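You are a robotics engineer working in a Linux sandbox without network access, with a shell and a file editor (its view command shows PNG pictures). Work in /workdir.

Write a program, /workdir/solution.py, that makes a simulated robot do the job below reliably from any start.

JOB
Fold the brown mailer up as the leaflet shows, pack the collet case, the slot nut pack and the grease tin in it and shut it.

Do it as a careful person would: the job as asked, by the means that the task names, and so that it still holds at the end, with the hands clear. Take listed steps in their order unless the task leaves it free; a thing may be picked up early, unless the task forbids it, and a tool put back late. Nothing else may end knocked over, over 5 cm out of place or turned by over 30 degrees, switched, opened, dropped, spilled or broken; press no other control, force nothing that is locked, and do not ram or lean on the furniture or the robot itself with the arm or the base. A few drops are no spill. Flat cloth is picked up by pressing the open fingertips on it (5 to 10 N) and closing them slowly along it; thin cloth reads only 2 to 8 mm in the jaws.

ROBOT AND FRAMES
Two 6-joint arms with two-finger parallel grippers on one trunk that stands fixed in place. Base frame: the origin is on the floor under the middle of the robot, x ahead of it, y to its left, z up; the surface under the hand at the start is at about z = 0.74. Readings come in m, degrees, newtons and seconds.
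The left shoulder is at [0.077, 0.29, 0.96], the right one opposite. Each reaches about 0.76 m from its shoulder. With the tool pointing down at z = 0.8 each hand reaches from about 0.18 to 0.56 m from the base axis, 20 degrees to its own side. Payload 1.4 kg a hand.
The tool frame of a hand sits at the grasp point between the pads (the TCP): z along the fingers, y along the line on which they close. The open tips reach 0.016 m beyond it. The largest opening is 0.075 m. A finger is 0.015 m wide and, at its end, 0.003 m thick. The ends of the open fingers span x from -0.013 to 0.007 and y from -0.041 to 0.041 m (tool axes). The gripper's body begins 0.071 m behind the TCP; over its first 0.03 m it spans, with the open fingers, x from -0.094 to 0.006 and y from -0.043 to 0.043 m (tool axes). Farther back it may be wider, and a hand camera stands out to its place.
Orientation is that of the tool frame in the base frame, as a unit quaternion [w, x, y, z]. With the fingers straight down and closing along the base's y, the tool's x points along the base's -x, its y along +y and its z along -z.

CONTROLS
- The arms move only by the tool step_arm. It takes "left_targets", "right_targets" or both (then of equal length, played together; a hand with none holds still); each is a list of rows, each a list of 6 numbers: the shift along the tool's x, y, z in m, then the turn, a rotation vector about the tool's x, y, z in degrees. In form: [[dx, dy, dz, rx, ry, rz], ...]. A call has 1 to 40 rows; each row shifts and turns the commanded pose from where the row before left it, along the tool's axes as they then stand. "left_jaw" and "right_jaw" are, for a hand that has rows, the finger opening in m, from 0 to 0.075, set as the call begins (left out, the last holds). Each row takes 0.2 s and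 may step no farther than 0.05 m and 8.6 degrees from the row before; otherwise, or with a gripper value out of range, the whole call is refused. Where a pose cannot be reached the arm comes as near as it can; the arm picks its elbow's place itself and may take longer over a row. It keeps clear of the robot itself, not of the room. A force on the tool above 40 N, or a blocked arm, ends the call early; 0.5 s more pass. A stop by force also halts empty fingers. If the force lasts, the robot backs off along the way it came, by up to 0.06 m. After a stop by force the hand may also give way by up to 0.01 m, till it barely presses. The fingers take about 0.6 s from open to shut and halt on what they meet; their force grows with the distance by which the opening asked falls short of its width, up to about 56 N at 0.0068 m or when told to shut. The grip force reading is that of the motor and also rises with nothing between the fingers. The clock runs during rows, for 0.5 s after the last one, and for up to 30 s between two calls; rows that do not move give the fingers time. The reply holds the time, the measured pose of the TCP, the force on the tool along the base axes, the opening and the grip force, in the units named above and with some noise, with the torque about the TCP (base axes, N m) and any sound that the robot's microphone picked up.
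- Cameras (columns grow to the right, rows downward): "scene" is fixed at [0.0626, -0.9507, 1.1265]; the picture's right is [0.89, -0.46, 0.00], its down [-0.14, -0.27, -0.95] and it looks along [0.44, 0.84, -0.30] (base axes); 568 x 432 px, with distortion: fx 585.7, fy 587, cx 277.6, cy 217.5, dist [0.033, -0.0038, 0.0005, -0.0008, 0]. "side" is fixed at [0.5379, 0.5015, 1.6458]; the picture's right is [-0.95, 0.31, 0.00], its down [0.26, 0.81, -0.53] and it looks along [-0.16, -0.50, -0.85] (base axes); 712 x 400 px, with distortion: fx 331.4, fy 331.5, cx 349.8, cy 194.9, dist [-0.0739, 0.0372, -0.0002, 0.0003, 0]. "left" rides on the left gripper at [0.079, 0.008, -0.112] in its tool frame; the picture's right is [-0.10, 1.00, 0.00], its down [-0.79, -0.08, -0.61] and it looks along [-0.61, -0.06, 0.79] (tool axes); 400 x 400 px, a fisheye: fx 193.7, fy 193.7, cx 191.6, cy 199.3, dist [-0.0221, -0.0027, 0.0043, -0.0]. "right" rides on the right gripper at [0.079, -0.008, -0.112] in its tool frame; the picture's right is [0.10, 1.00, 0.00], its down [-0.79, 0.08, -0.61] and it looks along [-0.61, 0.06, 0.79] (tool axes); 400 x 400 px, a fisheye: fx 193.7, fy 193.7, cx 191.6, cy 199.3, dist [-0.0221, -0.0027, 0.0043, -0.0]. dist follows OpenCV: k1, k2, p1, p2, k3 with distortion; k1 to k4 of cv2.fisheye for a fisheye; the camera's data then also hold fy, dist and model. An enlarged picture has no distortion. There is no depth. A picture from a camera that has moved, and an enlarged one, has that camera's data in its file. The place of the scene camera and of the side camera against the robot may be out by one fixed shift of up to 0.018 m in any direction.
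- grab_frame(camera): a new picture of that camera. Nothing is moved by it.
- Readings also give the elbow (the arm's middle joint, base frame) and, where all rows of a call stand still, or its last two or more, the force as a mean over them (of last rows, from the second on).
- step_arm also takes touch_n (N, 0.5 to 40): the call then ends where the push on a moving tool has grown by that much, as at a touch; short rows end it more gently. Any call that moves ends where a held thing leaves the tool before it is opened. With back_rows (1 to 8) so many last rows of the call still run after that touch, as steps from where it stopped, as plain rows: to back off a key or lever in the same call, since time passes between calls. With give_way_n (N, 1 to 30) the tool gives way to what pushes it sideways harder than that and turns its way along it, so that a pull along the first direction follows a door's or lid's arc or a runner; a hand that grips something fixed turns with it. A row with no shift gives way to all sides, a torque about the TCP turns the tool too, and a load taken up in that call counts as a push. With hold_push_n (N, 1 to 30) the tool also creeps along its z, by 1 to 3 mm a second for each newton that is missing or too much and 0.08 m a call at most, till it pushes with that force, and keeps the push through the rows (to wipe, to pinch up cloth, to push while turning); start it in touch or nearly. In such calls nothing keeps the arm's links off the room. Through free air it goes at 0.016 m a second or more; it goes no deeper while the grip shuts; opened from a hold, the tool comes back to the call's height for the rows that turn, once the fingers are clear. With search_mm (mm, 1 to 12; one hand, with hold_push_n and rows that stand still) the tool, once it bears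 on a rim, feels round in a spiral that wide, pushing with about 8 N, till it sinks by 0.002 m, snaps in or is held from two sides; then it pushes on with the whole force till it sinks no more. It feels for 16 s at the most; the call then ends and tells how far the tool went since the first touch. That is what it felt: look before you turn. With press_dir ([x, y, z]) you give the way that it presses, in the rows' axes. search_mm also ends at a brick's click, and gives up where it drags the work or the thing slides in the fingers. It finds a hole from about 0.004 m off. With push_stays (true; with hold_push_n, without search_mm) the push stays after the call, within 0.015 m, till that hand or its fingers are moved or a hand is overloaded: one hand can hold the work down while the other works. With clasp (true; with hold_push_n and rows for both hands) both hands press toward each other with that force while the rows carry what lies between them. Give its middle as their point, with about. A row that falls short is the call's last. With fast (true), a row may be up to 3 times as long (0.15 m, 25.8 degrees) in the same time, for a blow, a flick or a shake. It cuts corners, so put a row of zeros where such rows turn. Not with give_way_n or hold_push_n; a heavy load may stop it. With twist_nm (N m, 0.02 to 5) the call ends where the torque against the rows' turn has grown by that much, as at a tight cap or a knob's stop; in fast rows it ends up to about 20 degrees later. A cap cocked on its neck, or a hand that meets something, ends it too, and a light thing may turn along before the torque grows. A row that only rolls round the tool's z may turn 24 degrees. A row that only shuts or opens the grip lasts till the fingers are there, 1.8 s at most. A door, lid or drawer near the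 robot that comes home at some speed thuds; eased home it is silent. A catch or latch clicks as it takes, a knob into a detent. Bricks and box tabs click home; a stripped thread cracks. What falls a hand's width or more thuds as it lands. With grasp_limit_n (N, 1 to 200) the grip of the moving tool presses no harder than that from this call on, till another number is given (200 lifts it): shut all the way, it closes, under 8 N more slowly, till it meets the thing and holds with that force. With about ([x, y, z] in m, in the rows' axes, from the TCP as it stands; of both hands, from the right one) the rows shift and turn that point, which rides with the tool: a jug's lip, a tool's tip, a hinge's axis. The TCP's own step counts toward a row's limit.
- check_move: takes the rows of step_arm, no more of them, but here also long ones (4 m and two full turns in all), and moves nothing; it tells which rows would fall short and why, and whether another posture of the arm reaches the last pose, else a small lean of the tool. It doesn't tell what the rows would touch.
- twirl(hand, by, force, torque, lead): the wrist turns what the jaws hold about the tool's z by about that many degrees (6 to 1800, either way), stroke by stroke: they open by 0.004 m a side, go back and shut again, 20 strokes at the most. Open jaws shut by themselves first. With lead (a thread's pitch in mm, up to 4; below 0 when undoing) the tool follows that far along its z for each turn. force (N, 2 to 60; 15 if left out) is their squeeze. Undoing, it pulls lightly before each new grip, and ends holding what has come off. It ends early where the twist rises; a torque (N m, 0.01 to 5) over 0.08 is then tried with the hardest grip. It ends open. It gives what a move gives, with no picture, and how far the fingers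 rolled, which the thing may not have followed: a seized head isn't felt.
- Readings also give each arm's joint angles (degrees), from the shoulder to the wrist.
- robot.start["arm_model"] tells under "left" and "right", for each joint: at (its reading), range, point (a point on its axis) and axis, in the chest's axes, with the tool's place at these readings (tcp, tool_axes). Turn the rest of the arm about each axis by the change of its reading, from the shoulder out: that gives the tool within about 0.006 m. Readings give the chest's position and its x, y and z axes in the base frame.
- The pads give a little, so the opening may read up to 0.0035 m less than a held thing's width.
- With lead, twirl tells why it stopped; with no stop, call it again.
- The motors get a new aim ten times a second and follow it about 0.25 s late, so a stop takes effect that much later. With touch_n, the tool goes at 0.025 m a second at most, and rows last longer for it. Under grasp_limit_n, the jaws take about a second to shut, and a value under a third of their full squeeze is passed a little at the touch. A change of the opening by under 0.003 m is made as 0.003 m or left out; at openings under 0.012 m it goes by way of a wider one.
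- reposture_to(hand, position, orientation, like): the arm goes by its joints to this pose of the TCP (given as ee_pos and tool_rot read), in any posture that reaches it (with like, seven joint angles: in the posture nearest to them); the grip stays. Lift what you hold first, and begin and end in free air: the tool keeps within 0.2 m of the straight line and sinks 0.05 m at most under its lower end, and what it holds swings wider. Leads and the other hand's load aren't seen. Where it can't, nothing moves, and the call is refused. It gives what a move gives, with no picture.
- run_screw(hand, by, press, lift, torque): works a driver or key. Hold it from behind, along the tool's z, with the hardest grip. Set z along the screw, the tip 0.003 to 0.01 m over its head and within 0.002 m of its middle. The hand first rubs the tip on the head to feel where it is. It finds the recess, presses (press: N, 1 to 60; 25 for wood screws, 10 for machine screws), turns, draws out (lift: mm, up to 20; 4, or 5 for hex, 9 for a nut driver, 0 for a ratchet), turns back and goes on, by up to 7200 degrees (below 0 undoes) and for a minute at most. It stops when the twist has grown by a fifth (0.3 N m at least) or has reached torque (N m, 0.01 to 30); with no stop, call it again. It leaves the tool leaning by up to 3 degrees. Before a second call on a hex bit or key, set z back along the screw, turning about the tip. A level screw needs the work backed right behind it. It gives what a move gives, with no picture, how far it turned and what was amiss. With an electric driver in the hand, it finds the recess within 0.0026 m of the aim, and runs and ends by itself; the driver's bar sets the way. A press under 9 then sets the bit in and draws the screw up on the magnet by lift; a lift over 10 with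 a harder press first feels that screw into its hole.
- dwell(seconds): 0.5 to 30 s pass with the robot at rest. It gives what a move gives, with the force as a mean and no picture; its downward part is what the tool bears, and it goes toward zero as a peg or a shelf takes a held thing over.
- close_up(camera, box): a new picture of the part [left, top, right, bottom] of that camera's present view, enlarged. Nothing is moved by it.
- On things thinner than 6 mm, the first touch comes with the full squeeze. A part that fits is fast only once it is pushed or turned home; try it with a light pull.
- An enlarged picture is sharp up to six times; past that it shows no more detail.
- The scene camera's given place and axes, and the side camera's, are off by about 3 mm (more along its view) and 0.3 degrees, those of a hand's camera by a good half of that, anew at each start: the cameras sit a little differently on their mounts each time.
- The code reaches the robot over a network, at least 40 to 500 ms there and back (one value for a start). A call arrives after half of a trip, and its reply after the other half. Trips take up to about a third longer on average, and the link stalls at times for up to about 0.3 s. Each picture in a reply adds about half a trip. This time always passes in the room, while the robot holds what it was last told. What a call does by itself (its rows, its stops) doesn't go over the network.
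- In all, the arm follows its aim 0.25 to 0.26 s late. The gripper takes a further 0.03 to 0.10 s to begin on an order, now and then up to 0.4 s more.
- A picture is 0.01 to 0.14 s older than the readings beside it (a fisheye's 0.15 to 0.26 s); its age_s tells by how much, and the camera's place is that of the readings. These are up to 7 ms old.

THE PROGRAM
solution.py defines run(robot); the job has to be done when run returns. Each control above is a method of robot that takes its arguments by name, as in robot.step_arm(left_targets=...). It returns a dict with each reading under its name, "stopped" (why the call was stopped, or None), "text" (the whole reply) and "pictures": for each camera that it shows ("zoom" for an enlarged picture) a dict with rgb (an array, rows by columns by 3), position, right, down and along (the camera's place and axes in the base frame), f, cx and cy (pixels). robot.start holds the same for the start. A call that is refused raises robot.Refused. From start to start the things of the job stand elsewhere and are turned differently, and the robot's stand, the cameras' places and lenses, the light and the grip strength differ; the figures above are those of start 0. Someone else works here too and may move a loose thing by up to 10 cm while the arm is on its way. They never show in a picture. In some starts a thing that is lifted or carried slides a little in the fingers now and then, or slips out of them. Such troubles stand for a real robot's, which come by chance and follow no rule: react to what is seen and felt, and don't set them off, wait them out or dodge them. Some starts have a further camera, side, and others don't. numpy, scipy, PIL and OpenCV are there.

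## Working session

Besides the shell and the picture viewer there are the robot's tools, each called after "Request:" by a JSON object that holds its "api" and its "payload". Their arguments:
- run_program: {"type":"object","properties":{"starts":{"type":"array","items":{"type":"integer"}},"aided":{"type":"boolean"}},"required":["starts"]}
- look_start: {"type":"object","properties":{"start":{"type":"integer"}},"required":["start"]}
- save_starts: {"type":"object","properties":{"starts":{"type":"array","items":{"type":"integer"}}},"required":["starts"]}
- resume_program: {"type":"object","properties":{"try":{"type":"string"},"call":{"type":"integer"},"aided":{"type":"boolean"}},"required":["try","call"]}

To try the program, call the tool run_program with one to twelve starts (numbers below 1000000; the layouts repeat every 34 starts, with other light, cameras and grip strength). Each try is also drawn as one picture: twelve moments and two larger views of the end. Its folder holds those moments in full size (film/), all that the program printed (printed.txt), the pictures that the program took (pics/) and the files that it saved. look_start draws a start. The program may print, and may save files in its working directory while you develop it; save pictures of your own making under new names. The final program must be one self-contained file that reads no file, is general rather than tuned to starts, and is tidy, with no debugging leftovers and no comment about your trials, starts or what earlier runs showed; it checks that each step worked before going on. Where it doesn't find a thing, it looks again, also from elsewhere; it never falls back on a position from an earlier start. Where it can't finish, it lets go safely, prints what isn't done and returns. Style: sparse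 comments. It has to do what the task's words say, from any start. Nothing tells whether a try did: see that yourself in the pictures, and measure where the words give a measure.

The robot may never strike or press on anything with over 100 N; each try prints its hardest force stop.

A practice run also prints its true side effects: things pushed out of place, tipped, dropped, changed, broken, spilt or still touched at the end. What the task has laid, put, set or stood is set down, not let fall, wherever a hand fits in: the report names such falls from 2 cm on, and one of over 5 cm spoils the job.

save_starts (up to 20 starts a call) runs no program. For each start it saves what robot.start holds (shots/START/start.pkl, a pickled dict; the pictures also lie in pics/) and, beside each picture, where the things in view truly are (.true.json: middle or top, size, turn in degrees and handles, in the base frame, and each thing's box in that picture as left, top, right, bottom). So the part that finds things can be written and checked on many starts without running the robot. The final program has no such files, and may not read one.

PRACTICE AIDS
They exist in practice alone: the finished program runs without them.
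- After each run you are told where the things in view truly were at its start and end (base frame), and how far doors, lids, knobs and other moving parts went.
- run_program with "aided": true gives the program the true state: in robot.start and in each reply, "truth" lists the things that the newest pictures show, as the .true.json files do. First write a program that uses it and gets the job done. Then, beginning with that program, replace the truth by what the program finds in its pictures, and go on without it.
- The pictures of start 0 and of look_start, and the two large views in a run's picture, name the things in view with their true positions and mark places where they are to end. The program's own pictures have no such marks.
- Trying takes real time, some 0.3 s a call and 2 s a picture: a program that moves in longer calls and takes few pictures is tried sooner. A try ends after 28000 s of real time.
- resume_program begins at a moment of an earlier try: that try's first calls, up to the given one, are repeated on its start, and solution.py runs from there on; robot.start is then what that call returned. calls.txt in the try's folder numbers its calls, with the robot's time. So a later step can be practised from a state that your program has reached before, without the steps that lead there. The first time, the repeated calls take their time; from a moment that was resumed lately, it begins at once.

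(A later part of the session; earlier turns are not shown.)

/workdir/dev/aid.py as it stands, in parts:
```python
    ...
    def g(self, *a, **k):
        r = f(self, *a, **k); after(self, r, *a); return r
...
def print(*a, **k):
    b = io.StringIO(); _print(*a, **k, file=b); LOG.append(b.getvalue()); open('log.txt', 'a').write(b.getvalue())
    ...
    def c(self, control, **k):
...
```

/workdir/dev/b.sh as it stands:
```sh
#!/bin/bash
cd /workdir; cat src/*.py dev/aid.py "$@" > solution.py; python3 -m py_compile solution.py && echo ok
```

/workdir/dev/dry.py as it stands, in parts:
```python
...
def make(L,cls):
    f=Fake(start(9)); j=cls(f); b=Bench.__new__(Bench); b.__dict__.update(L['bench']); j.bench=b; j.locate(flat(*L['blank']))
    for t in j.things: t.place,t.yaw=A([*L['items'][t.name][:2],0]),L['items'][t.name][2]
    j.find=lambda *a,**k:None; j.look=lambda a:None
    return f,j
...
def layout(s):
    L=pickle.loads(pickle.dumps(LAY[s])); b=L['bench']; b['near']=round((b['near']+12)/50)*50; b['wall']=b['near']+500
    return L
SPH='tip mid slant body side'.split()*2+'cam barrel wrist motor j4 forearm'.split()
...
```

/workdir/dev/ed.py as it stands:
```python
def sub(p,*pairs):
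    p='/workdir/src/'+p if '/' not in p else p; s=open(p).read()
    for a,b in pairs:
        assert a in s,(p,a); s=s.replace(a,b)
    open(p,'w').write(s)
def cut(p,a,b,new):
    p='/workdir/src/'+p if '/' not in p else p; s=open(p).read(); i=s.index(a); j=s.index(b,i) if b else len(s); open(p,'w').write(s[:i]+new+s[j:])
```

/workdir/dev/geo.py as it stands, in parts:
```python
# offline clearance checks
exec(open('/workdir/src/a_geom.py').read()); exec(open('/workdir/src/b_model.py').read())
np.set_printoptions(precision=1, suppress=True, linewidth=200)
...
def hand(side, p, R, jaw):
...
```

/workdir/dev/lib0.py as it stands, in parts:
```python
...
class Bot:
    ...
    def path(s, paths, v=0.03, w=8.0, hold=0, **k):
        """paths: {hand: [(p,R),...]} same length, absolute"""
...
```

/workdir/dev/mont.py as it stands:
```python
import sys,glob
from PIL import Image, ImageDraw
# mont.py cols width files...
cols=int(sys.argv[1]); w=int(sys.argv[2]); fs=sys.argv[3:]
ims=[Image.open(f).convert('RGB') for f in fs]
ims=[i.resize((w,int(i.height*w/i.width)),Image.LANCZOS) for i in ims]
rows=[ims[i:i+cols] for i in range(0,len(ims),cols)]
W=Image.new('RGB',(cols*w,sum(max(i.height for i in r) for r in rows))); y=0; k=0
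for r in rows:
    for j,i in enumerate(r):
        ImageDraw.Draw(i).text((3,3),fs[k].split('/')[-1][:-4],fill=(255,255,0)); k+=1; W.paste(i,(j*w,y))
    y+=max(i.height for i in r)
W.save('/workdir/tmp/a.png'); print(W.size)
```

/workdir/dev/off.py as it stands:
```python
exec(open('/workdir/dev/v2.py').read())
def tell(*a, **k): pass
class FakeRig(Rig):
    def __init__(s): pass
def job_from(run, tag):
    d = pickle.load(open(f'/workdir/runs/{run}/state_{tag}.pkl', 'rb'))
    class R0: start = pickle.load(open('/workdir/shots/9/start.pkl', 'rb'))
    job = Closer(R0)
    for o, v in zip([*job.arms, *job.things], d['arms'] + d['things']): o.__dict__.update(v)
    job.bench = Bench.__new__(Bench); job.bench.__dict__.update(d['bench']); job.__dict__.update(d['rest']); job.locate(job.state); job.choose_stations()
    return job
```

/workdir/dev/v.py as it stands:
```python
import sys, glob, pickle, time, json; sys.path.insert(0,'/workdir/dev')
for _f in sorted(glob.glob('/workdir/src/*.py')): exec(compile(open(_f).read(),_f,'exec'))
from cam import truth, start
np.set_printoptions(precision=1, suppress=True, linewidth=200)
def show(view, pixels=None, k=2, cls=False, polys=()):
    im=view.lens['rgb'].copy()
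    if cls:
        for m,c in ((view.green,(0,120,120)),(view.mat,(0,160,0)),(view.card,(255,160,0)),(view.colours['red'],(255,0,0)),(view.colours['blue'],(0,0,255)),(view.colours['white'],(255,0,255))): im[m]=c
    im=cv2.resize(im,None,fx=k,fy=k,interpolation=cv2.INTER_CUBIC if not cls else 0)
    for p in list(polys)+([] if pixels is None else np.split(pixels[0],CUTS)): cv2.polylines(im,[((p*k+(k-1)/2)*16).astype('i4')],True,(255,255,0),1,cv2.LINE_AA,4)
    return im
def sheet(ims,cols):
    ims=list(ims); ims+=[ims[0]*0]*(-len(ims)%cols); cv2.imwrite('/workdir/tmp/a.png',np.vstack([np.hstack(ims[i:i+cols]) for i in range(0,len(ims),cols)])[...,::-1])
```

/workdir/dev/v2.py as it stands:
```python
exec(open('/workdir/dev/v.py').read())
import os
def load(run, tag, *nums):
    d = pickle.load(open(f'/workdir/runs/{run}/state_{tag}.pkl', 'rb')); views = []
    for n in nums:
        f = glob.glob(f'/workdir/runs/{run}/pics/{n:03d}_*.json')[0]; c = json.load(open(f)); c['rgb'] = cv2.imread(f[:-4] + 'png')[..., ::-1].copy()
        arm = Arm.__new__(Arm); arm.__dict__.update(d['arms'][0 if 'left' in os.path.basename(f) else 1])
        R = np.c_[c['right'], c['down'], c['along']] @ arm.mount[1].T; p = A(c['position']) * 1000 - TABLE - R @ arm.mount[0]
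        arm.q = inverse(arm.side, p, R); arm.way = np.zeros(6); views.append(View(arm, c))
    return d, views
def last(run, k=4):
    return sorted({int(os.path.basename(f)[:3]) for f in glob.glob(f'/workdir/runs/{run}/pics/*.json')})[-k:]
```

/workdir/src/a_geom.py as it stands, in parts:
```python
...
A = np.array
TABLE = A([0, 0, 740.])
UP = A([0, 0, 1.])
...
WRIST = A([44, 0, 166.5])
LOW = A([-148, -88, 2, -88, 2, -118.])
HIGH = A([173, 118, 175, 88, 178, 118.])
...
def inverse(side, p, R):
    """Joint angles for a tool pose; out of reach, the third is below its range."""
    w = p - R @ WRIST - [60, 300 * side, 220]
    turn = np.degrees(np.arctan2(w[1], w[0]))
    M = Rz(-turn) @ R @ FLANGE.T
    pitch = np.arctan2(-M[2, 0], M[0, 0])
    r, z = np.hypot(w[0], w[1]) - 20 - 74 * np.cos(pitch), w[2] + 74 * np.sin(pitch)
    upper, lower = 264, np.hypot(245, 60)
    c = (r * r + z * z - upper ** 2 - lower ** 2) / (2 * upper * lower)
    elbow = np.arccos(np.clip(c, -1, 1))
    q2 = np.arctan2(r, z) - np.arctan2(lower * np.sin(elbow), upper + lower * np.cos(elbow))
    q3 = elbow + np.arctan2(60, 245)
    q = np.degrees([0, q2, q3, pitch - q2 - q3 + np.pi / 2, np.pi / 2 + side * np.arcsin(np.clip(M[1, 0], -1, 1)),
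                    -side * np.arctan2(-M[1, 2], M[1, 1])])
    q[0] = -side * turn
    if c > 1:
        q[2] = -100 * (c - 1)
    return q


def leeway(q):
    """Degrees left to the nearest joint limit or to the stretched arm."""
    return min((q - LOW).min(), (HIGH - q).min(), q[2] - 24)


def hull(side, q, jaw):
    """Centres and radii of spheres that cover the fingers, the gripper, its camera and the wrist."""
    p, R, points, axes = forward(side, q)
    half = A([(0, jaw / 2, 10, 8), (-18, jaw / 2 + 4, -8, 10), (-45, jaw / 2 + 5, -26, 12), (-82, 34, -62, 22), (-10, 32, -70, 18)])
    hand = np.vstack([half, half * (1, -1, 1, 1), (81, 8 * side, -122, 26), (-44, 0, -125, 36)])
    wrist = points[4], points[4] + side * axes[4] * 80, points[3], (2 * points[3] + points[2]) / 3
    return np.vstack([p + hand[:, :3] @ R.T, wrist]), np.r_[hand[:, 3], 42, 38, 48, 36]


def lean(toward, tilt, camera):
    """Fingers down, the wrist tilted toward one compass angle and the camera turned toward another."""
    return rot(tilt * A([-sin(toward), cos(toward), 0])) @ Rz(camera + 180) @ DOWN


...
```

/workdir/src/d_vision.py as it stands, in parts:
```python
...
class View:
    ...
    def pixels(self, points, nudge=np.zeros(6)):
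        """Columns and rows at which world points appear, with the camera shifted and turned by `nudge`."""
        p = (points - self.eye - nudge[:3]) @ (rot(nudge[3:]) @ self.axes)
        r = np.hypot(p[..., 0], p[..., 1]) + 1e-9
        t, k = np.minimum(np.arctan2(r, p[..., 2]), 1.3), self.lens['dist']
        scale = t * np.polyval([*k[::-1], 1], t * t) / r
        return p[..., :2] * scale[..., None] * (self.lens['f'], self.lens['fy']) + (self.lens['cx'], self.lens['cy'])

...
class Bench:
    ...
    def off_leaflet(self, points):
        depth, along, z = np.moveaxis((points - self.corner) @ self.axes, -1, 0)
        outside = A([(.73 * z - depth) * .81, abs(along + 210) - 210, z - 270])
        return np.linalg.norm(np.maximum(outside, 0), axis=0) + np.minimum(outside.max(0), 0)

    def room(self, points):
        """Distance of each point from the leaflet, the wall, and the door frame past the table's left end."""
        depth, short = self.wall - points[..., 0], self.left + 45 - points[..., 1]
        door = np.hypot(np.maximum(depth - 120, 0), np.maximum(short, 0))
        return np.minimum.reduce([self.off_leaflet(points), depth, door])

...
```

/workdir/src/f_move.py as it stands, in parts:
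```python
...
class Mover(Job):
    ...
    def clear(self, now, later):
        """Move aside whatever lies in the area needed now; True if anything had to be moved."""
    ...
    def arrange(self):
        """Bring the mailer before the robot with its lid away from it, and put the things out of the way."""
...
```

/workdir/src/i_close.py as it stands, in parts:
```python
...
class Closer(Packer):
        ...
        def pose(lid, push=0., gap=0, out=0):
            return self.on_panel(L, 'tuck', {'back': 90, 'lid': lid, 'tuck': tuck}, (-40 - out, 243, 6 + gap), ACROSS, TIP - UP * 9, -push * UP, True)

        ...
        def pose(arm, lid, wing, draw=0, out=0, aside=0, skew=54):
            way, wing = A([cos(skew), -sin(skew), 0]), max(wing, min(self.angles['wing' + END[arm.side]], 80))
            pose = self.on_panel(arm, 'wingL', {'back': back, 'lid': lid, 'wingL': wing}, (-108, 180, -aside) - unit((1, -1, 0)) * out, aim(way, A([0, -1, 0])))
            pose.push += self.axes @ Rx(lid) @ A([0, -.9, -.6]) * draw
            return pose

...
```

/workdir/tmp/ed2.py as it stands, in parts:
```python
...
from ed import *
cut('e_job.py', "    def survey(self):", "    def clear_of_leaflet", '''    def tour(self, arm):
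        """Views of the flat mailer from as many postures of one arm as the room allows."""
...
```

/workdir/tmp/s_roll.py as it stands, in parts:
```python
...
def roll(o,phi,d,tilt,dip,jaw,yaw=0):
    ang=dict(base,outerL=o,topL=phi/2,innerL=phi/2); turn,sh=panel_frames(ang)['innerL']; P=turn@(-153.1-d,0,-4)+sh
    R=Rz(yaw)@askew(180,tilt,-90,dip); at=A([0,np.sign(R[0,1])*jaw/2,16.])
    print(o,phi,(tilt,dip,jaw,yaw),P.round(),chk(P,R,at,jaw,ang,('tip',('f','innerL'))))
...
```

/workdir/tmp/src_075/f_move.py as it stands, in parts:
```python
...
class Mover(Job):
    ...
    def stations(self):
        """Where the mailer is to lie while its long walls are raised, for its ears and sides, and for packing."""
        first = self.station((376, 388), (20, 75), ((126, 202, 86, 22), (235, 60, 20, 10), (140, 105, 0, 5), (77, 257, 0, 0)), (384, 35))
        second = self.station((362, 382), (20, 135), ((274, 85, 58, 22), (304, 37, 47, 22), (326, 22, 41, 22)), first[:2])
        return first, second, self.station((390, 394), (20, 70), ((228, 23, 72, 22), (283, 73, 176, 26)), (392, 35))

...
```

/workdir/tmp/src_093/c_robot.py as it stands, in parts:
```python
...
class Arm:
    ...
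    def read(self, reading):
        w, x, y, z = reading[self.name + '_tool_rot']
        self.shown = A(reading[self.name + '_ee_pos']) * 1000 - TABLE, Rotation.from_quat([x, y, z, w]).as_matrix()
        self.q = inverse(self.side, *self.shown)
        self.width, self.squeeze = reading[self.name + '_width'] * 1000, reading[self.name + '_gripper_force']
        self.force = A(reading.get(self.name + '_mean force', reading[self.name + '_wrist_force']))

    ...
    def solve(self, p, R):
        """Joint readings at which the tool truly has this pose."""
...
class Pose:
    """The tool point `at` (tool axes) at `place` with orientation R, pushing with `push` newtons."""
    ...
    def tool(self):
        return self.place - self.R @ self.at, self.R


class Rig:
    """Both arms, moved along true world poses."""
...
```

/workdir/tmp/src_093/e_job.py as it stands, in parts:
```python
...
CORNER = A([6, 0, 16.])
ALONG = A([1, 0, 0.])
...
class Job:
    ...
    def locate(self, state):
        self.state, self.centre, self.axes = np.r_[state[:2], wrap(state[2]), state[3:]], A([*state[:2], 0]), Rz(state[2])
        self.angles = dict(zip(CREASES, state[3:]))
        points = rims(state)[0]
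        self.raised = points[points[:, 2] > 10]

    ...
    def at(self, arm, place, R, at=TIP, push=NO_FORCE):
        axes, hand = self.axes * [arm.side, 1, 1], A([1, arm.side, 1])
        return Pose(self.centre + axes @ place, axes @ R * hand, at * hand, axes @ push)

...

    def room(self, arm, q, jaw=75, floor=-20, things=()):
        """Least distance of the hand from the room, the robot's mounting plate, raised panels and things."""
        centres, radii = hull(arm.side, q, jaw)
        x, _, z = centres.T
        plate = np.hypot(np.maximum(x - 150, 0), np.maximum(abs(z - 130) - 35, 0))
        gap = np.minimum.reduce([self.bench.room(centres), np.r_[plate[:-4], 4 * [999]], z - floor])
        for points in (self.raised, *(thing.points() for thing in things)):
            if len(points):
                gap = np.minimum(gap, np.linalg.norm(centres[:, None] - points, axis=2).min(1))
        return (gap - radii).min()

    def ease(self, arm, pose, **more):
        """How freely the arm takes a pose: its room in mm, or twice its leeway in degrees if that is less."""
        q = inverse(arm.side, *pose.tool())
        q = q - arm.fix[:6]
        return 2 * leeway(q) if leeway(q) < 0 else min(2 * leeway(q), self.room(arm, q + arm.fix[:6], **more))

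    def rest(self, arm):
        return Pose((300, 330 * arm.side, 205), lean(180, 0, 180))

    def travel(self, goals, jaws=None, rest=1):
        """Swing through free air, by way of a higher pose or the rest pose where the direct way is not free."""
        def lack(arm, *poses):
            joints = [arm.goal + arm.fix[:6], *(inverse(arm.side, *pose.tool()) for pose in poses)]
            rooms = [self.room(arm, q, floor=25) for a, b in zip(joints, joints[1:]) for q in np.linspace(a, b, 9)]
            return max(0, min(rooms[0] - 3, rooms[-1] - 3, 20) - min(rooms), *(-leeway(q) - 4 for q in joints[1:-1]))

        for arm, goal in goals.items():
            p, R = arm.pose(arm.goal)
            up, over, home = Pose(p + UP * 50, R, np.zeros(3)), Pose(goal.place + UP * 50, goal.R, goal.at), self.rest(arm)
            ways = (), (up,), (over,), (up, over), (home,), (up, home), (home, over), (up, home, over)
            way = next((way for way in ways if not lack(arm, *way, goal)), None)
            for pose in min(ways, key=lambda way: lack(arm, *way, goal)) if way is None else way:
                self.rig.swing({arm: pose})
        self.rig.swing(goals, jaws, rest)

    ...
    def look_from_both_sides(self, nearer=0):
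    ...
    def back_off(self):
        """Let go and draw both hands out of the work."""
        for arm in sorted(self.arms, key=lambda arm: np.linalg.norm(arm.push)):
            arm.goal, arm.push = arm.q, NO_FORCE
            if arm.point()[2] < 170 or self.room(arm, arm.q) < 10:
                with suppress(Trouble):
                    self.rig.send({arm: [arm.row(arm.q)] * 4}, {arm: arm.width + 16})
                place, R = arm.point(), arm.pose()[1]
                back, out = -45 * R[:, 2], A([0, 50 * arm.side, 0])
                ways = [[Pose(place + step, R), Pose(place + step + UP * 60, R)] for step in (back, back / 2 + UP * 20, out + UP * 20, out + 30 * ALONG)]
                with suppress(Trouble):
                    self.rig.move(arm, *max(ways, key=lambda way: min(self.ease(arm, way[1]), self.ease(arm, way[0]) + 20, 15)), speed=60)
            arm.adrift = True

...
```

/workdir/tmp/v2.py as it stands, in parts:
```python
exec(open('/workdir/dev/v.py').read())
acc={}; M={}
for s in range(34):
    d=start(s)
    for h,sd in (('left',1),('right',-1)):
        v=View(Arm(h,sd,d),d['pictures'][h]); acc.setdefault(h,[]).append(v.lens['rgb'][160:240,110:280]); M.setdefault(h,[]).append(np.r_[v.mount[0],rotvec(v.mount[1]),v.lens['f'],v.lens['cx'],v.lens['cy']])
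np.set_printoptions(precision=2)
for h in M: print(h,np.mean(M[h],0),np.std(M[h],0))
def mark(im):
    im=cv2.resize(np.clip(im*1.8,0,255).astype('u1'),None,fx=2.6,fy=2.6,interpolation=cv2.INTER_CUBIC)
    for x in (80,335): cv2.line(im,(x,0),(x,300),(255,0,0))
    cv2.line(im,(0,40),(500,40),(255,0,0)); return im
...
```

```bash
cd /workdir; cp tmp/a.png tmp/c.png; python3 dev/mont.py 1 1800 tmp/b.png tmp/c.png
```

```text
(1800, 880)
```

View /workdir/tmp/a.png

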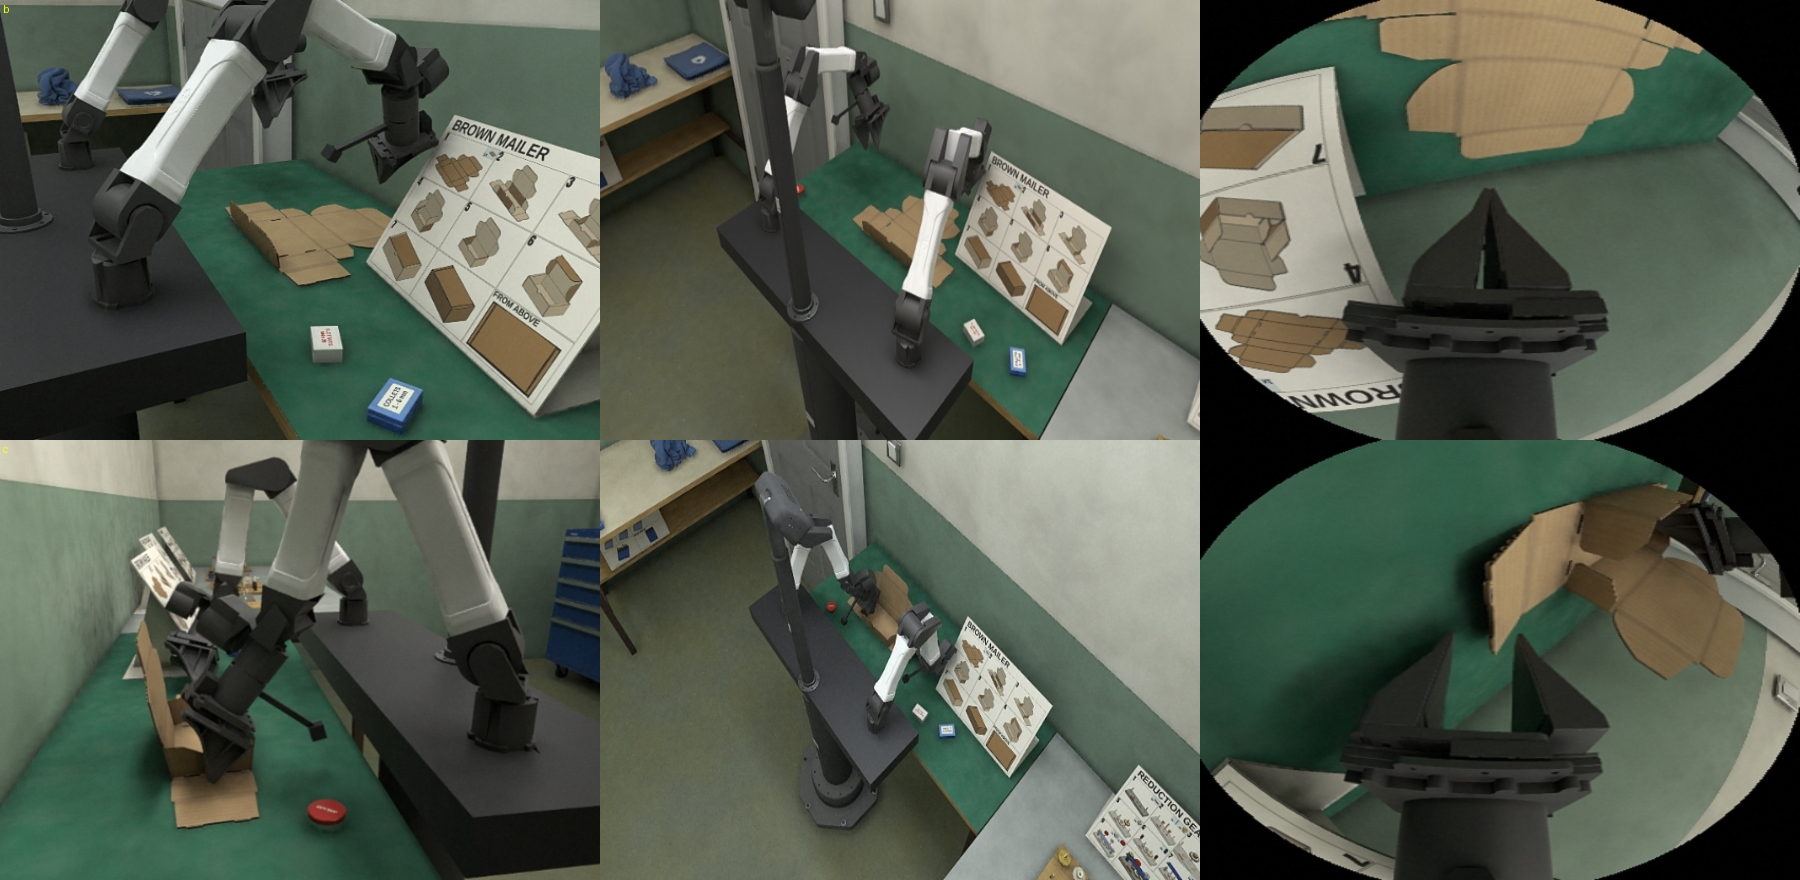

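```bash
cd /workdir; cat > tmp/t1.py <<'E'
exec(open('/workdir/dev/off.py').read())
ims = []
for run, tag, q, jaw in (('113_start133', 'f', (16.5, 43.2, 71.4, 35.5, 74.1, 27.6), 0), ('113_start103', 'e', (-1.8, 35.7, 135, -21.9, 45.5, 24.9), 32)):
    j = job_from(run, tag); q = A(q); R = j.right
    qq = inverse(-1, *R.pose(q)); c, r = hull(-1, qq, jaw)
    print(run, 'corner', j.bench.corner, np.degrees(np.arctan2(j.bench.axes[1, 0], j.bench.axes[0, 0])), 'wall', j.bench.wall, 'near', j.bench.near, 'left', j.bench.left, [s.goal for s in j.stations], j.state[:3], [round(s.room(s.goal)) for s in j.stations], j.stations[1].room(j.state))
    print((j.bench.off_leaflet(c) - r).round()); print(c[-5:].round())
    nums = sorted({int(os.path.basename(f)[:3]) for f in glob.glob(f'runs/{run}/pics/*_right.json')})
    d, views = load(run, 's', *[n for n in nums if n <= 40][1:])
    views = [v for v in views if v.arm.side == -1]
    b = j.bench; sheet_ = A([(0, 0, 0), (193, 0, 265), (193, -420, 265), (0, -420, 0)], float); P = np.linspace(sheet_, np.roll(sheet_, -1, 0), 20).transpose(1, 0, 2).reshape(-1, 3) @ b.axes.T + b.corner
    views.sort(key=lambda v: -v.colours['white'].sum())
    ims += [show(v, polys=[v.pixels(P)], k=1) for v in views[:4]]
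sheet(ims, 4)
E
python3 tmp/t1.py
```

```text
113_start133 corner [ 472. -150.    0.] -4.0 wall 680.0 near 190.0 left 560.0 [array([382.,  35., -90.]), array([368. ,  30.5, -90. ]), array([392. ,  33.6, -90. ])] [380.2  37.  -94.7] [22, 22, 22] 22
[ 74.  69.  59.  65. 101.  74.  62.  50.   8.  58. 148.  75. 102.  97. 179. 265.]
[[ 531. -137.  264.]
 [ 515. -153.  299.]
 [ 581. -132.  339.]
 [ 480. -164.  363.]
 [ 402. -189.  381.]]
113_start103 corner [ 367. -330.    0.] 0.0 wall 635.0 near 145.0 left 410.0 [array([376.,  35., -90.]), array([374. ,  40.9, -90. ]), array([392. ,  33.6, -90. ])] [377.1  40.1 -86.8] [2, 22, 22] 22
[161. 143. 120.  80. 112. 141. 118.  93.  37.  66. 131.  37.  41.  14. 102. 186.]
[[ 383. -281.  112.]
 [ 367. -310.  137.]
 [ 436. -312.  178.]
 [ 330. -309.  201.]
 [ 298. -308.  279.]]
```

View /workdir/tmp/a.png

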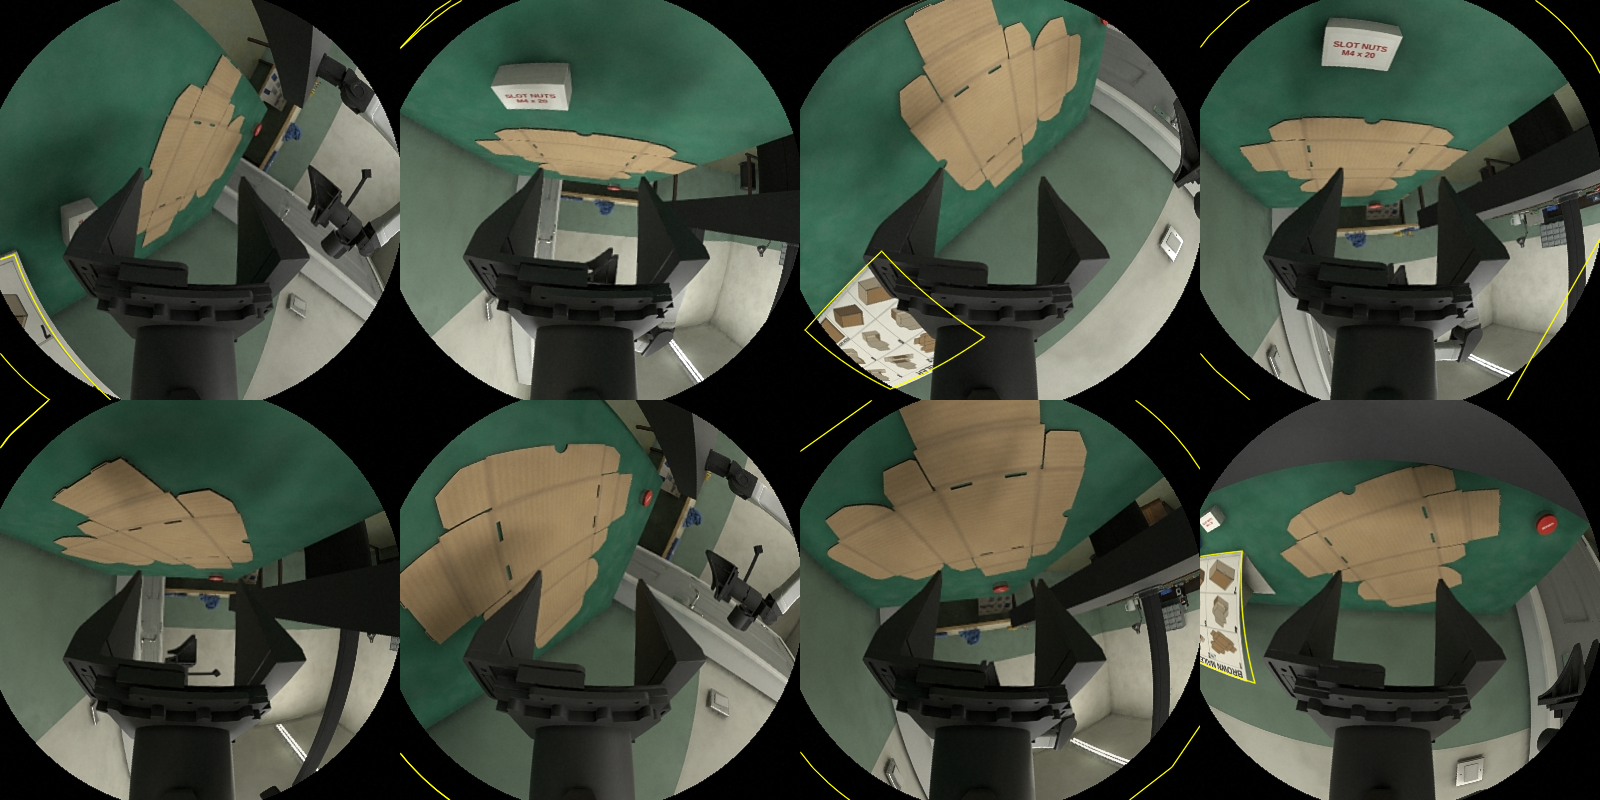

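```bash
cd /workdir; cat tmp/d2.py; cat dev/dry.py 2>/dev/null | head -70; cat > tmp/t1.py <<'E'
exec(open('/workdir/dev/off.py').read())
j = job_from('113_start133', 'f'); j.locate(np.r_[385.2, 34.2, -89.9, j.state[3:]]); R = j.right
poses = []
j.rig.swing = lambda goals, *a, **k: [(poses.append(g) if arm is R else 0, setattr(arm, 'goal', arm.solve(*g.tool()))) for arm, g in goals.items()]
j.look = lambda arm: 0
j.look_from_both_sides(); n = len(poses)
j.travel({R: j.at(R, (-45, 162, 45), lean(232, 36, -80), CORNER)})
qs = [inverse(-1, *p.tool()) for p in poses[n - 1:]]
for a, b in zip(qs, qs[1:]): print(a, b, [round(j.room(R, q, floor=25)) for q in np.linspace(a, b, 17)])
E
python3 tmp/t1.py
```

```text
exec(open('/workdir/dev/dry.py').read())
print0=print
def print(*a,**k): pass
Folder.lock_side_=0; Rig.settle=lambda *a,**k:None
for s in map(int,sys.argv[1:]):
    f,j=make(layout(s),Closer); ev=[]; t=time.time()
    def wrapf(name):
        g=getattr(j,name)
        def h(*a,**k):
            old=f.tag; f.tag=name+''.join(x for x in a if isinstance(x,str))
            try: return g(*a,**k)
            except Trouble as e: ev.append(f'TROUBLE {f.tag} {e}')
            finally: f.tag=old
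        setattr(j,name,h)
    for n in 'raise_front raise_back hold_base fold_ear erect lift_side roll_side stow tuck_wings tuck_flap inspect square_up carry_box lock_side'.split(): wrapf(n)
    j.travel({a:j.rest(a) for a in j.arms}); j.arrange(); f.log=[]
    j.fold_front(); j.fold_back(); j.fold_ears(); j.fold_sides(); j.pack(); j.shut()
    print0(s,*ev,j.state[:2].round(),j.bench.near,j.bench.corner[:2].round(),report(f,j,4),f'n{f.n} {time.time()-t:.0f}s',flush=True)
exec(open('/workdir/dev/v.py').read())
LAY=pickle.load(open('/workdir/tmp/layouts.pkl','rb'))
def tell(*a,**k): pass
snap=where=tell
class Fake:
    class Refused(Exception): pass
    def __init__(s,st):
        s.start=st; s.P={}; s.w={'left':75.,'right':75.}; s.n=0; s.log=[]; s.job=None; s.tag=''; s.held={}
        for h in s.w:
            w,x,y,z=st[h+'_tool_rot']; s.P[h]=(A(st[h+'_ee_pos'])*1000-TABLE,Rotation.from_quat([x,y,z,w]).as_matrix())
    def reply(s):
        r=dict(stopped=None,text='heard: click, click'); s.n+=1
        for h,(p,R) in s.P.items():
            x,y,z,w=Rotation.from_matrix(R).as_quat(); r.update({h+'_tool_rot':[w,x,y,z],h+'_ee_pos':(p+TABLE)/1000,h+'_width':s.w[h]/1000,h+'_wrist_force':[0,0,0],h+'_gripper_force':0})
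        return r
    def step_arm(s,**k):
        for h,sd in (('left',1),('right',-1)):
            if h+'_jaw' in k:
                j=k[h+'_jaw']*1000; s.w[h]=next((t for t in (44,42,38) if abs(j-(t-4.5))<.01),8.7 if abs(j-2)<.01 else max(j,2.2))
            for row in k.get(h+'_targets',[]):
                p,R=s.P[h]; s.P[h]=p+R@A(row[:3])*1000,R@rot(row[3:]); s.log.append((s.tag,sd,inverse(sd,*s.P[h]),s.w[h]))
        return s.reply()
    def dwell(s,**k): return s.reply()
Folder.still_pinched=lambda *a:None
Arm.row=lambda s,q,at=TIP,push=NO_FORCE:(setattr(s,'goal',q),setattr(s,'push',push),forward(s.side,q)[:2])[2]
true_pose=lambda side,q,way,fix: forward(side,q)[:2]
def make(L,cls):
    f=Fake(start(9)); j=cls(f); b=Bench.__new__(Bench); b.__dict__.update(L['bench']); j.bench=b; j.locate(flat(*L['blank']))
    for t in j.things: t.place,t.yaw=A([*L['items'][t.name][:2],0]),L['items'][t.name][2]
    j.find=lambda *a,**k:None; j.look=lambda a:None
    return f,j
fit_mailer=lambda views,guess,spread,before:(guess,0)
def report(f,j,n=3):
    worst={}
    for tag,sd,q,w in f.log:
        c,r=hull(sd,q,w); x,_,z=c[:-4].T
        for k,v in (('leaf',(j.bench.off_leaflet(c)-r).min()),('wall',(j.bench.wall-c[:,0]-r).min()),('plate',(np.hypot(np.maximum(x-150,0),np.maximum(abs(z-130)-35,0))-r[:-4]).min()),('joint',2*leeway(q)+8)):
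            key=f'{tag}:{k}{"RL"[sd>0]}'; worst[key]=min(worst.get(key,999),v)
    return ' '.join(f'{k}={v:.0f}' for k,v in sorted(worst.items(),key=lambda i:i[1])[:n] if v<(16 if 'plate' in k else 8))
def layout(s):
    L=pickle.loads(pickle.dumps(LAY[s])); b=L['bench']; b['near']=round((b['near']+12)/50)*50; b['wall']=b['near']+500
    return L
SPH='tip mid slant body side'.split()*2+'cam barrel wrist motor j4 forearm'.split()
def detail(f,j,kind,lim=5):
    last=None
    for tag,sd,q,w in f.log:
        c,r=hull(sd,q,w); x,_,z=c.T
        g={'leaf':j.bench.off_leaflet(c)-r,'wall':j.bench.wall-x-r,'plate':np.r_[(np.hypot(np.maximum(x-150,0),np.maximum(abs(z-130)-35,0))-r)[:-4],[99]*4]}[kind]
        if g.min()<lim:
            p,R=forward(sd,q)[:2]; tip=(p+R@TIP-j.centre)@j.axes; k=g.argmin()
            if last is None or np.linalg.norm(tip-last)>25: print0(tag,'RL'[sd>0],'tip',tip.round(),'z',(R[:,2]@j.axes*100).round(),SPH[k],((c[k]-j.centre)@j.axes).round(),{SPH[i]:round(g[i]) for i in np.flatnonzero(g<lim)}); last=tip
[ 5.2 30.3 78.6 60.2 60.9  5.9] [ 5.2 30.4 67.  71.6 60.9  5.9] [75, 77, 79, 80, 82, 84, 85, 86, 86, 86, 86, 86, 86, 86, 86, 87, 87]
[ 5.2 30.4 67.  71.6 60.9  5.9] [25.2 51.2 79.1 14.4 82.5 37.5] [87, 81, 75, 67, 56, 45, 34, 25, 15, 7, 0, 0, 6, 16, 24, 13, 3]
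```

```bash
cd /workdir; cat dev/ed.py; cat > tmp/e1.py <<'E'
exec(open('/workdir/dev/ed.py').read())
sub('a_geom.py',
("LOW = A([-148, -88, 2, -88, 2, -118.])", "LOW = A([-148, -88, 16, -88, 2, -118.])"),
("        q[2] = -100 * (c - 1)\n", "        q[2] -= 20 * (c - 1)\n"),
("np.r_[hand[:, 3], 42, 38, 48, 36]", "np.r_[hand[:, 3], 42, 52, 48, 36]"))
cut('e_job.py', "    def room(self", "    def ease(self", '''    def gaps(self, arm, q, jaw=75, floor=-20, things=()):
        """Least distances of the hand from the room, the robot's mounting plate, the floor, raised panels and things."""
        centres, radii = hull(arm.side, q, jaw)
        x, _, z = centres.T
        plate = np.hypot(np.maximum(x - 150, 0), np.maximum(abs(z - 130) - 35, 0))
        points = np.vstack([self.raised, *(thing.points() for thing in things), UP * 9999])
        loose = np.linalg.norm(centres[:, None] - points, axis=2).min(1)
        return (A([self.bench.room(centres), np.r_[plate[:-4], 4 * [999]], z - floor, loose]) - radii).min(1)

''')
sub('e_job.py',
("min(2 * leeway(q), self.room(arm, q + arm.fix[:6], **more))", "min(2 * leeway(q), *self.gaps(arm, q + arm.fix[:6], **more))"),
("self.room(arm, arm.q) < 10", "self.gaps(arm, arm.q).min() < 10"),
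('''            rooms = [self.room(arm, q, floor=25) for a, b in zip(joints, joints[1:]) for q in np.linspace(a, b, 9)]
            return max(0, min(rooms[0] - 3, rooms[-1] - 3, 20) - min(rooms), *(-leeway(q) - 4 for q in joints[1:-1]))
''', '''            gaps = A([self.gaps(arm, q, floor=25) for a, b in zip(joints, joints[1:]) for q in np.linspace(a, b, 11)])
            return max(0, *np.minimum(gaps[[0, -1]].min(0) - 3, 20) - gaps.min(0), *(-leeway(q) - 4 for q in joints[1:-1]))
'''),
('''            up, over, home = Pose(p + UP * 50, R, np.zeros(3)), Pose(goal.place + UP * 50, goal.R, goal.at), self.rest(arm)
            ways = (), (up,), (over,), (up, over), (home,), (up, home), (home, over), (up, home, over)
''', '''            up, back = (Pose(p + step, R, np.zeros(3)) for step in (UP * 50, UP * 50 - ALONG * 70))
            over, short = (Pose(goal.place + step, goal.R, goal.at) for step in (UP * 50, UP * 50 - ALONG * 70))
            ways = sorted((first + middle + last for middle in ((), (self.rest(arm),)) for last in ((), (over,), (short,))
                           for first in ((), (up,), (back,))), key=len)
'''),
("by way of a higher pose or the rest pose where", "by way of higher or nearer poses where"))
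E
python3 tmp/e1.py; grep -n "self.room(" src/*.py; sed -i 's/ tuck_flap inspect/ bend_flap press_home inspect/' tmp/d2.py; nproc; time (seq 0 33 | xargs -P 8 -n 5 python3 tmp/d2.py 2>&1 | sort -n | cut -c1-220)
```

```text
def sub(p,*pairs):
    p='/workdir/src/'+p if '/' not in p else p; s=open(p).read()
    for a,b in pairs:
        assert a in s,(p,a); s=s.replace(a,b)
    open(p,'w').write(s)
def cut(p,a,b,new):
    p='/workdir/src/'+p if '/' not in p else p; s=open(p).read(); i=s.index(a); j=s.index(b,i) if b else len(s); open(p,'w').write(s[:i]+new+s[j:])
src/f_move.py:42:        self.goal = max(places, key=lambda place: self.room(place) - np.linalg.norm((place[:2] - wish[:2]) * (.3, .06)))
src/f_move.py:51:                and self.room(state) > self.room(self.goal) - 9)
2
0 [392.  34.] 300 [ 522. -189.] press_home:plateL=15 n319 19s
1 [392.  34.] 150 [ 374. -330.] raise_back:wallL=5 press_home:plateL=15 stow:plateR=15 n301 17s
2 [392.  34.] 150 [ 413. -309.] raise_back:wallL=5 stow:plateR=10 press_home:plateL=15 n290 16s
3 [392.  34.] 300 [ 539. -288.] press_home:plateL=15 n311 17s
4 [392.  34.] 150 [ 405. -279.] raise_back:wallL=5 stow:plateR=12 press_home:plateL=15 n338 15s
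5 [392.  34.] 200 [ 456. -147.] press_home:plateL=15 n320 17s
6 [392.  36.] 150 [ 422. -375.] raise_back:wallL=-5 press_home:plateL=15 n298 16s
7 [392.  34.] 150 [ 436. -231.] raise_back:wallL=5 press_home:plateL=15 n331 17s
8 [392.  70.] 150 [ 402. -189.] press_home:leafR=-0 square_up:leafR=-0 raise_back:wallL=3 n339 21s
9 [392.  34.] 250 [ 515. -210.] press_home:plateL=15 n305 13s
10 [392.  34.] 200 [ 495. -180.] press_home:plateL=15 n328 21s
11 [392.  34.] 300 [ 550. -291.] press_home:plateL=15 n313 19s
12 [392.  34.] 300 [ 562. -282.] press_home:plateL=15 n300 16s
13 [386.  62.] 200 [ 468. -243.] press_home:plateL=9 tuck_wings:plateR=15 tuck_wings:plateL=15 n318 17s
14 [392.  34.] 300 [ 533. -258.] press_home:plateL=15 n309 12s
15 [392.  34.] 250 [ 589. -366.] press_home:plateL=15 n316 19s
16 [392.  34.] 250 [ 597. -258.] press_home:plateL=15 n324 17s
17 [392.  34.] 200 [ 474. -246.] press_home:plateL=15 n294 15s
18 [392.  34.] 250 [ 486. -168.] press_home:plateL=15 n300 16s
19 [392.  34.] 200 [ 458. -354.] press_home:plateL=15 n297 13s
20 [392.  34.] 200 [ 506. -381.] stow:plateR=15 press_home:plateL=15 n315 17s
21 [392.  34.] 300 [ 549. -216.] press_home:plateL=15 n287 15s
22 [392.  34.] 200 [508. -84.] stow:plateR=8 press_home:plateL=15 n295 16s
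23 [392.  34.] 300 [ 567. -192.] press_home:plateL=15 n328 24s
24 [392.  34.] 300 [ 554. -219.] press_home:plateL=15 n329 14s
25 [392.  34.] 150 [ 404. -267.] raise_back:wallL=6 stow:plateR=10 press_home:plateL=15 n323 16s
26 [392.  34.] 250 [ 539. -216.] press_home:plateL=15 n311 17s
27 [392.  34.] 200 [ 500. -180.] press_home:plateL=15 n308 16s
28 [392.  34.] 200 [ 466. -162.] press_home:plateL=15 n349 27s
29 [392.  34.] 250 [ 522. -318.] press_home:plateL=15 n318 10s
30 [392.  34.] 300 [ 594. -246.] press_home:plateL=15 n310 17s
31 [392.  34.] 200 [ 454. -156.] press_home:plateL=15 n338 22s
32 [392.  34.] 150 [ 480. -360.] raise_back:wallL=5 press_home:plateL=15 n286 15s
33 [392.  34.] 200 [ 532. -288.] press_home:plateL=15 n316 16s
real	1m27.347s
user	2m52.165s
sys	0m0.699s
```

```bash
cd /workdir; cat > tmp/d3.py <<'E'
exec(open('/workdir/dev/dry.py').read())
print0=print
def print(*a,**k): pass
Rig.settle=lambda *a,**k:None
f,j=make(layout(9),Closer); j.travel({a:j.rest(a) for a in j.arms}); j.arrange(); S=[]
L0=Rig.lines
def lines(s,*a,**k):
    n=len(f.log); L0(s,*a,**k)
    for tag,sd,q,w in f.log[n:]:
        c,r=hull(sd,q,w); S.extend((*p,rr,i,sd) for i,(p,rr) in enumerate(zip((c-j.centre)@j.axes,r)))
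Rig.lines=lines; j.stow=lambda t:setattr(t,'place',None)
for names in (('fold_front','fold_back'),('fold_ears','fold_sides'),('pack','shut')):
    S.clear()
    for n in names: getattr(j,n)()
    P=A(S); a=P[:,1]-.73*P[:,2]+P[:,3]/.81; b=P[:,0]+P[:,3]; best=-999; print0(names)
    for k in np.argsort(-b):
        if a[k]>best+14: best=a[k]; print0('  ',P[k,:4].round(),SPH[int(P[k,4])],P[k,5],round(a[k]),round(b[k]))
    k=(P[:,1]+P[:,3]).argmax(); print0('  wall',P[k,:4].round(),SPH[int(P[k,4])],P[k,5])
E
python3 tmp/d3.py
```

```text
('fold_front', 'fold_back')
   [369. -42. 107.  26.] cam -1.0 -88 395
   [308.  51. 243.  52.] motor -1.0 -62 360
   [199. -22.  62.  26.] cam -1.0 -36 225
   [174.  10.  81.  26.] cam -1.0 -16 200
   [124. 122. 170.  42.] wrist -1.0 49 166
   [126. 202.  86.  22.] body -1.0 166 148
   [-154.  188.   31.   12.] slant 1.0 180 -142
   [-199.  211.   57.   22.] body 1.0 196 -177
  wall [-118.  216.  262.   52.] motor 1.0
('fold_ears', 'fold_sides')
   [374.  15. 171.  52.] motor -1.0 -46 426
   [356.  35. 179.  52.] motor -1.0 -31 408
   [335.  22.  42.  22.] body -1.0 19 357
   [274.  85.  98.  22.] body -1.0 41 296
   [274.  85.  58.  22.] body -1.0 71 296
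  wall [-292.  116.  261.   52.] motor 1.0
('pack', 'shut')
   [316. -86. 219.  48.] j4 -1.0 -186 364
   [308.  23. 212.  52.] motor -1.0 -68 360
   [283.  73. 176.  26.] cam -1.0 -23 309
   [228.  23.  72.  22.] body -1.0 -2 250
  wall [197. 147. 293.  52.] motor -1.0
```

```bash
cd /workdir; grep -l "leant" runs/*/log.txt | tr '\n' ' '; cat > dev/x7.py <<'E'
def run(robot):
    s = robot.start; q = A(s['right_joint angles'])[[0, 1, 3, 4, 5, 6]]; c, r = hull(-1, q, 32); ims = []
    for cam in ('scene', 'side'):
        p = robot.grab_frame(camera=cam)['pictures'][cam]
        def px(p, P):
            d = (P + TABLE) / 1000 - p['position']; z = d @ p['along']; return A([d @ p['right'] / z * p['f'] + p['cx'], d @ p['down'] / z * p['f'] + p['cy']]), p['f'] / z / 1000
        (x, y), k = px(p, c[-4]); h = 190 * k
        z = robot.close_up(camera=cam, box=[int(x - h), int(y - h), int(x + h), int(y + h)])['pictures']['zoom']; im = z['rgb'].copy()
        for P, rr in zip(c, r):
            xy, k = px(z, P); cv2.circle(im, xy.astype(int).tolist(), int(rr * k), (255, 255, 0), 1)
        ims.append(cv2.resize(im, (750, 750)))
    ims.append(cv2.resize(robot.grab_frame(camera='left')['pictures']['left']['rgb'], (750, 750)))
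    cv2.imwrite('/workdir/tmp/a.png', np.hstack(ims[:2])[..., ::-1])
E
dev/b.sh dev/x7.py
```

```text
runs/075_start8/log.txt runs/076_start59/log.txt runs/113_start103/log.txt ok
```

Request:
{"api": "resume_program", "payload": {"try": "113_start103", "call": 191}}

```text
start 103: the program ran to its end; ended at 463 s after 5 calls; force stops 0; side effects: mailer is still touched; mailer left side is still touched; mailer leaflet is still touched; picture: runs/119_start103/film.png
truly, at the start (base frame, m): brown mailer middle [0.347, -0.02, 0.741], turned -66.0 degrees; collet case middle [0.295, -0.468, 0.75], turned 141.0 degrees; brown mailer inside top [0.351, -0.019, 0.743], turned -66.0 degrees; slot nut pack middle [0.256, -0.348, 0.751], turned 100.0 degrees; grease tin middle [0.246, 0.261, 0.749], turned -39.0 degrees; brown mailer left front ear middle [0.229, 0.051, 0.741], turned to -0.0 degrees (shut 90.0, open 0.0); brown mailer left outer wall middle [0.298, 0.089, 0.741], turned to -0.0 degrees (shut 90.0, open 0.0); brown mailer front wall middle [0.274, -0.053, 0.741], turned to 0.0 degrees (shut 90.0, open 0.0); brown mailer left wall top middle [0.286, 0.117, 0.741], turned to 0.0 degrees (shut 90.0, open 0.0); brown mailer left inner wall middle [0.274, 0.143, 0.741], turned to 0.0 degrees (shut 90.0, open 0.0); brown mailer left back ear middle [0.373, 0.115, 0.741], turned to 0.0 degrees (shut 90.0, open 0.0); brown mailer back wall middle [0.421, 0.012, 0.741], turned to -0.0 degrees (shut 90.0, open 0.0); brown mailer right inner wall middle [0.42, -0.184, 0.741], turned to 0.0 degrees (shut 90.0, open 0.0); brown mailer right front ear middle [0.321, -0.156, 0.741], turned to -0.0 degrees (shut 90.0, open 0.0); brown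 mailer right wall top middle [0.408, -0.157, 0.741], turned to 0.0 degrees (shut 90.0, open 0.0); brown mailer right outer wall middle [0.396, -0.13, 0.741], turned to -0.0 degrees (shut 90.0, open 0.0)
truly, at the end (base frame, m): brown mailer middle [0.384, 0.038, 0.741], turned -87.0 degrees; collet case middle [0.295, -0.468, 0.75], turned 141.0 degrees; brown mailer inside top [0.388, 0.038, 0.743], turned -87.0 degrees; slot nut pack middle [0.256, -0.348, 0.751], turned 100.0 degrees; grease tin middle [0.246, 0.261, 0.749], turned -39.0 degrees; brown mailer left front ear middle [0.346, 0.128, 0.769], turned to 84.0 degrees (shut 90.0, open 0.0); brown mailer left outer wall middle [0.378, 0.157, 0.741], turned to -0.0 degrees (shut 90.0, open 0.0); brown mailer left back ear middle [0.415, 0.134, 0.77], turned to 77.8 degrees (shut 90.0, open 0.0); brown mailer right inner wall middle [0.394, -0.14, 0.751], turned to 3.4 degrees (shut 90.0, open 0.0); brown mailer left wall top middle [0.376, 0.187, 0.741], turned to 0.0 degrees (shut 90.0, open 0.0); brown mailer right wall top middle [0.392, -0.112, 0.742], turned to 14.1 degrees (shut 90.0, open 0.0); brown mailer left inner wall middle [0.375, 0.216, 0.742], turned to -0.0 degrees (shut 90.0, open 0.0); brown mailer right outer wall middle [0.39, -0.082, 0.742], turned to -0.0 degrees (shut 90.0, open 0.0); brown mailer front wall middle [0.327, 0.034, 0.768], turned to 83.2 degrees (shut 90.0, open 0.0); brown mailer back wall middle [0.443, 0.041, 0.768], turned to 80.2 degrees (shut 90.0, open 0.0); brown mailer left lid wing middle [0.449, 0.142, 0.847], turned to 2.8 degrees (shut 90.0, open 0.0)
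truly, parts that move: brown mailer left front ear turns from 90 (shut) to 0 (open) degrees: -0 at the start, -0 to 84 on the way, 84 at the end; brown mailer left outer wall turns from 90 (shut) to 0 (open) degrees: -0 at the start, -0 to -0 on the way, -0 at the end; brown mailer front wall turns from 90 (shut) to 0 (open) degrees: 0 at the start, 0 to 83.2 on the way, 83.2 at the end; brown mailer left wall top turns from 90 (shut) to 0 (open) degrees: 0 at the start, 0 to 0 on the way, 0 at the end; brown mailer left inner wall turns from 90 (shut) to 0 (open) degrees: 0 at the start, 0 to 0 on the way, -0 at the end; brown mailer left back ear turns from 90 (shut) to 0 (open) degrees: 0 at the start, 0 to 77.8 on the way, 77.8 at the end; brown mailer back wall turns from 90 (shut) to 0 (open) degrees: -0 at the start, -0 to 80.2 on the way, 80.2 at the end; brown mailer right inner wall turns from 90 (shut) to 0 (open) degrees: 0 at the start, 0 to 3.4 on the way, 3.4 at the end
```

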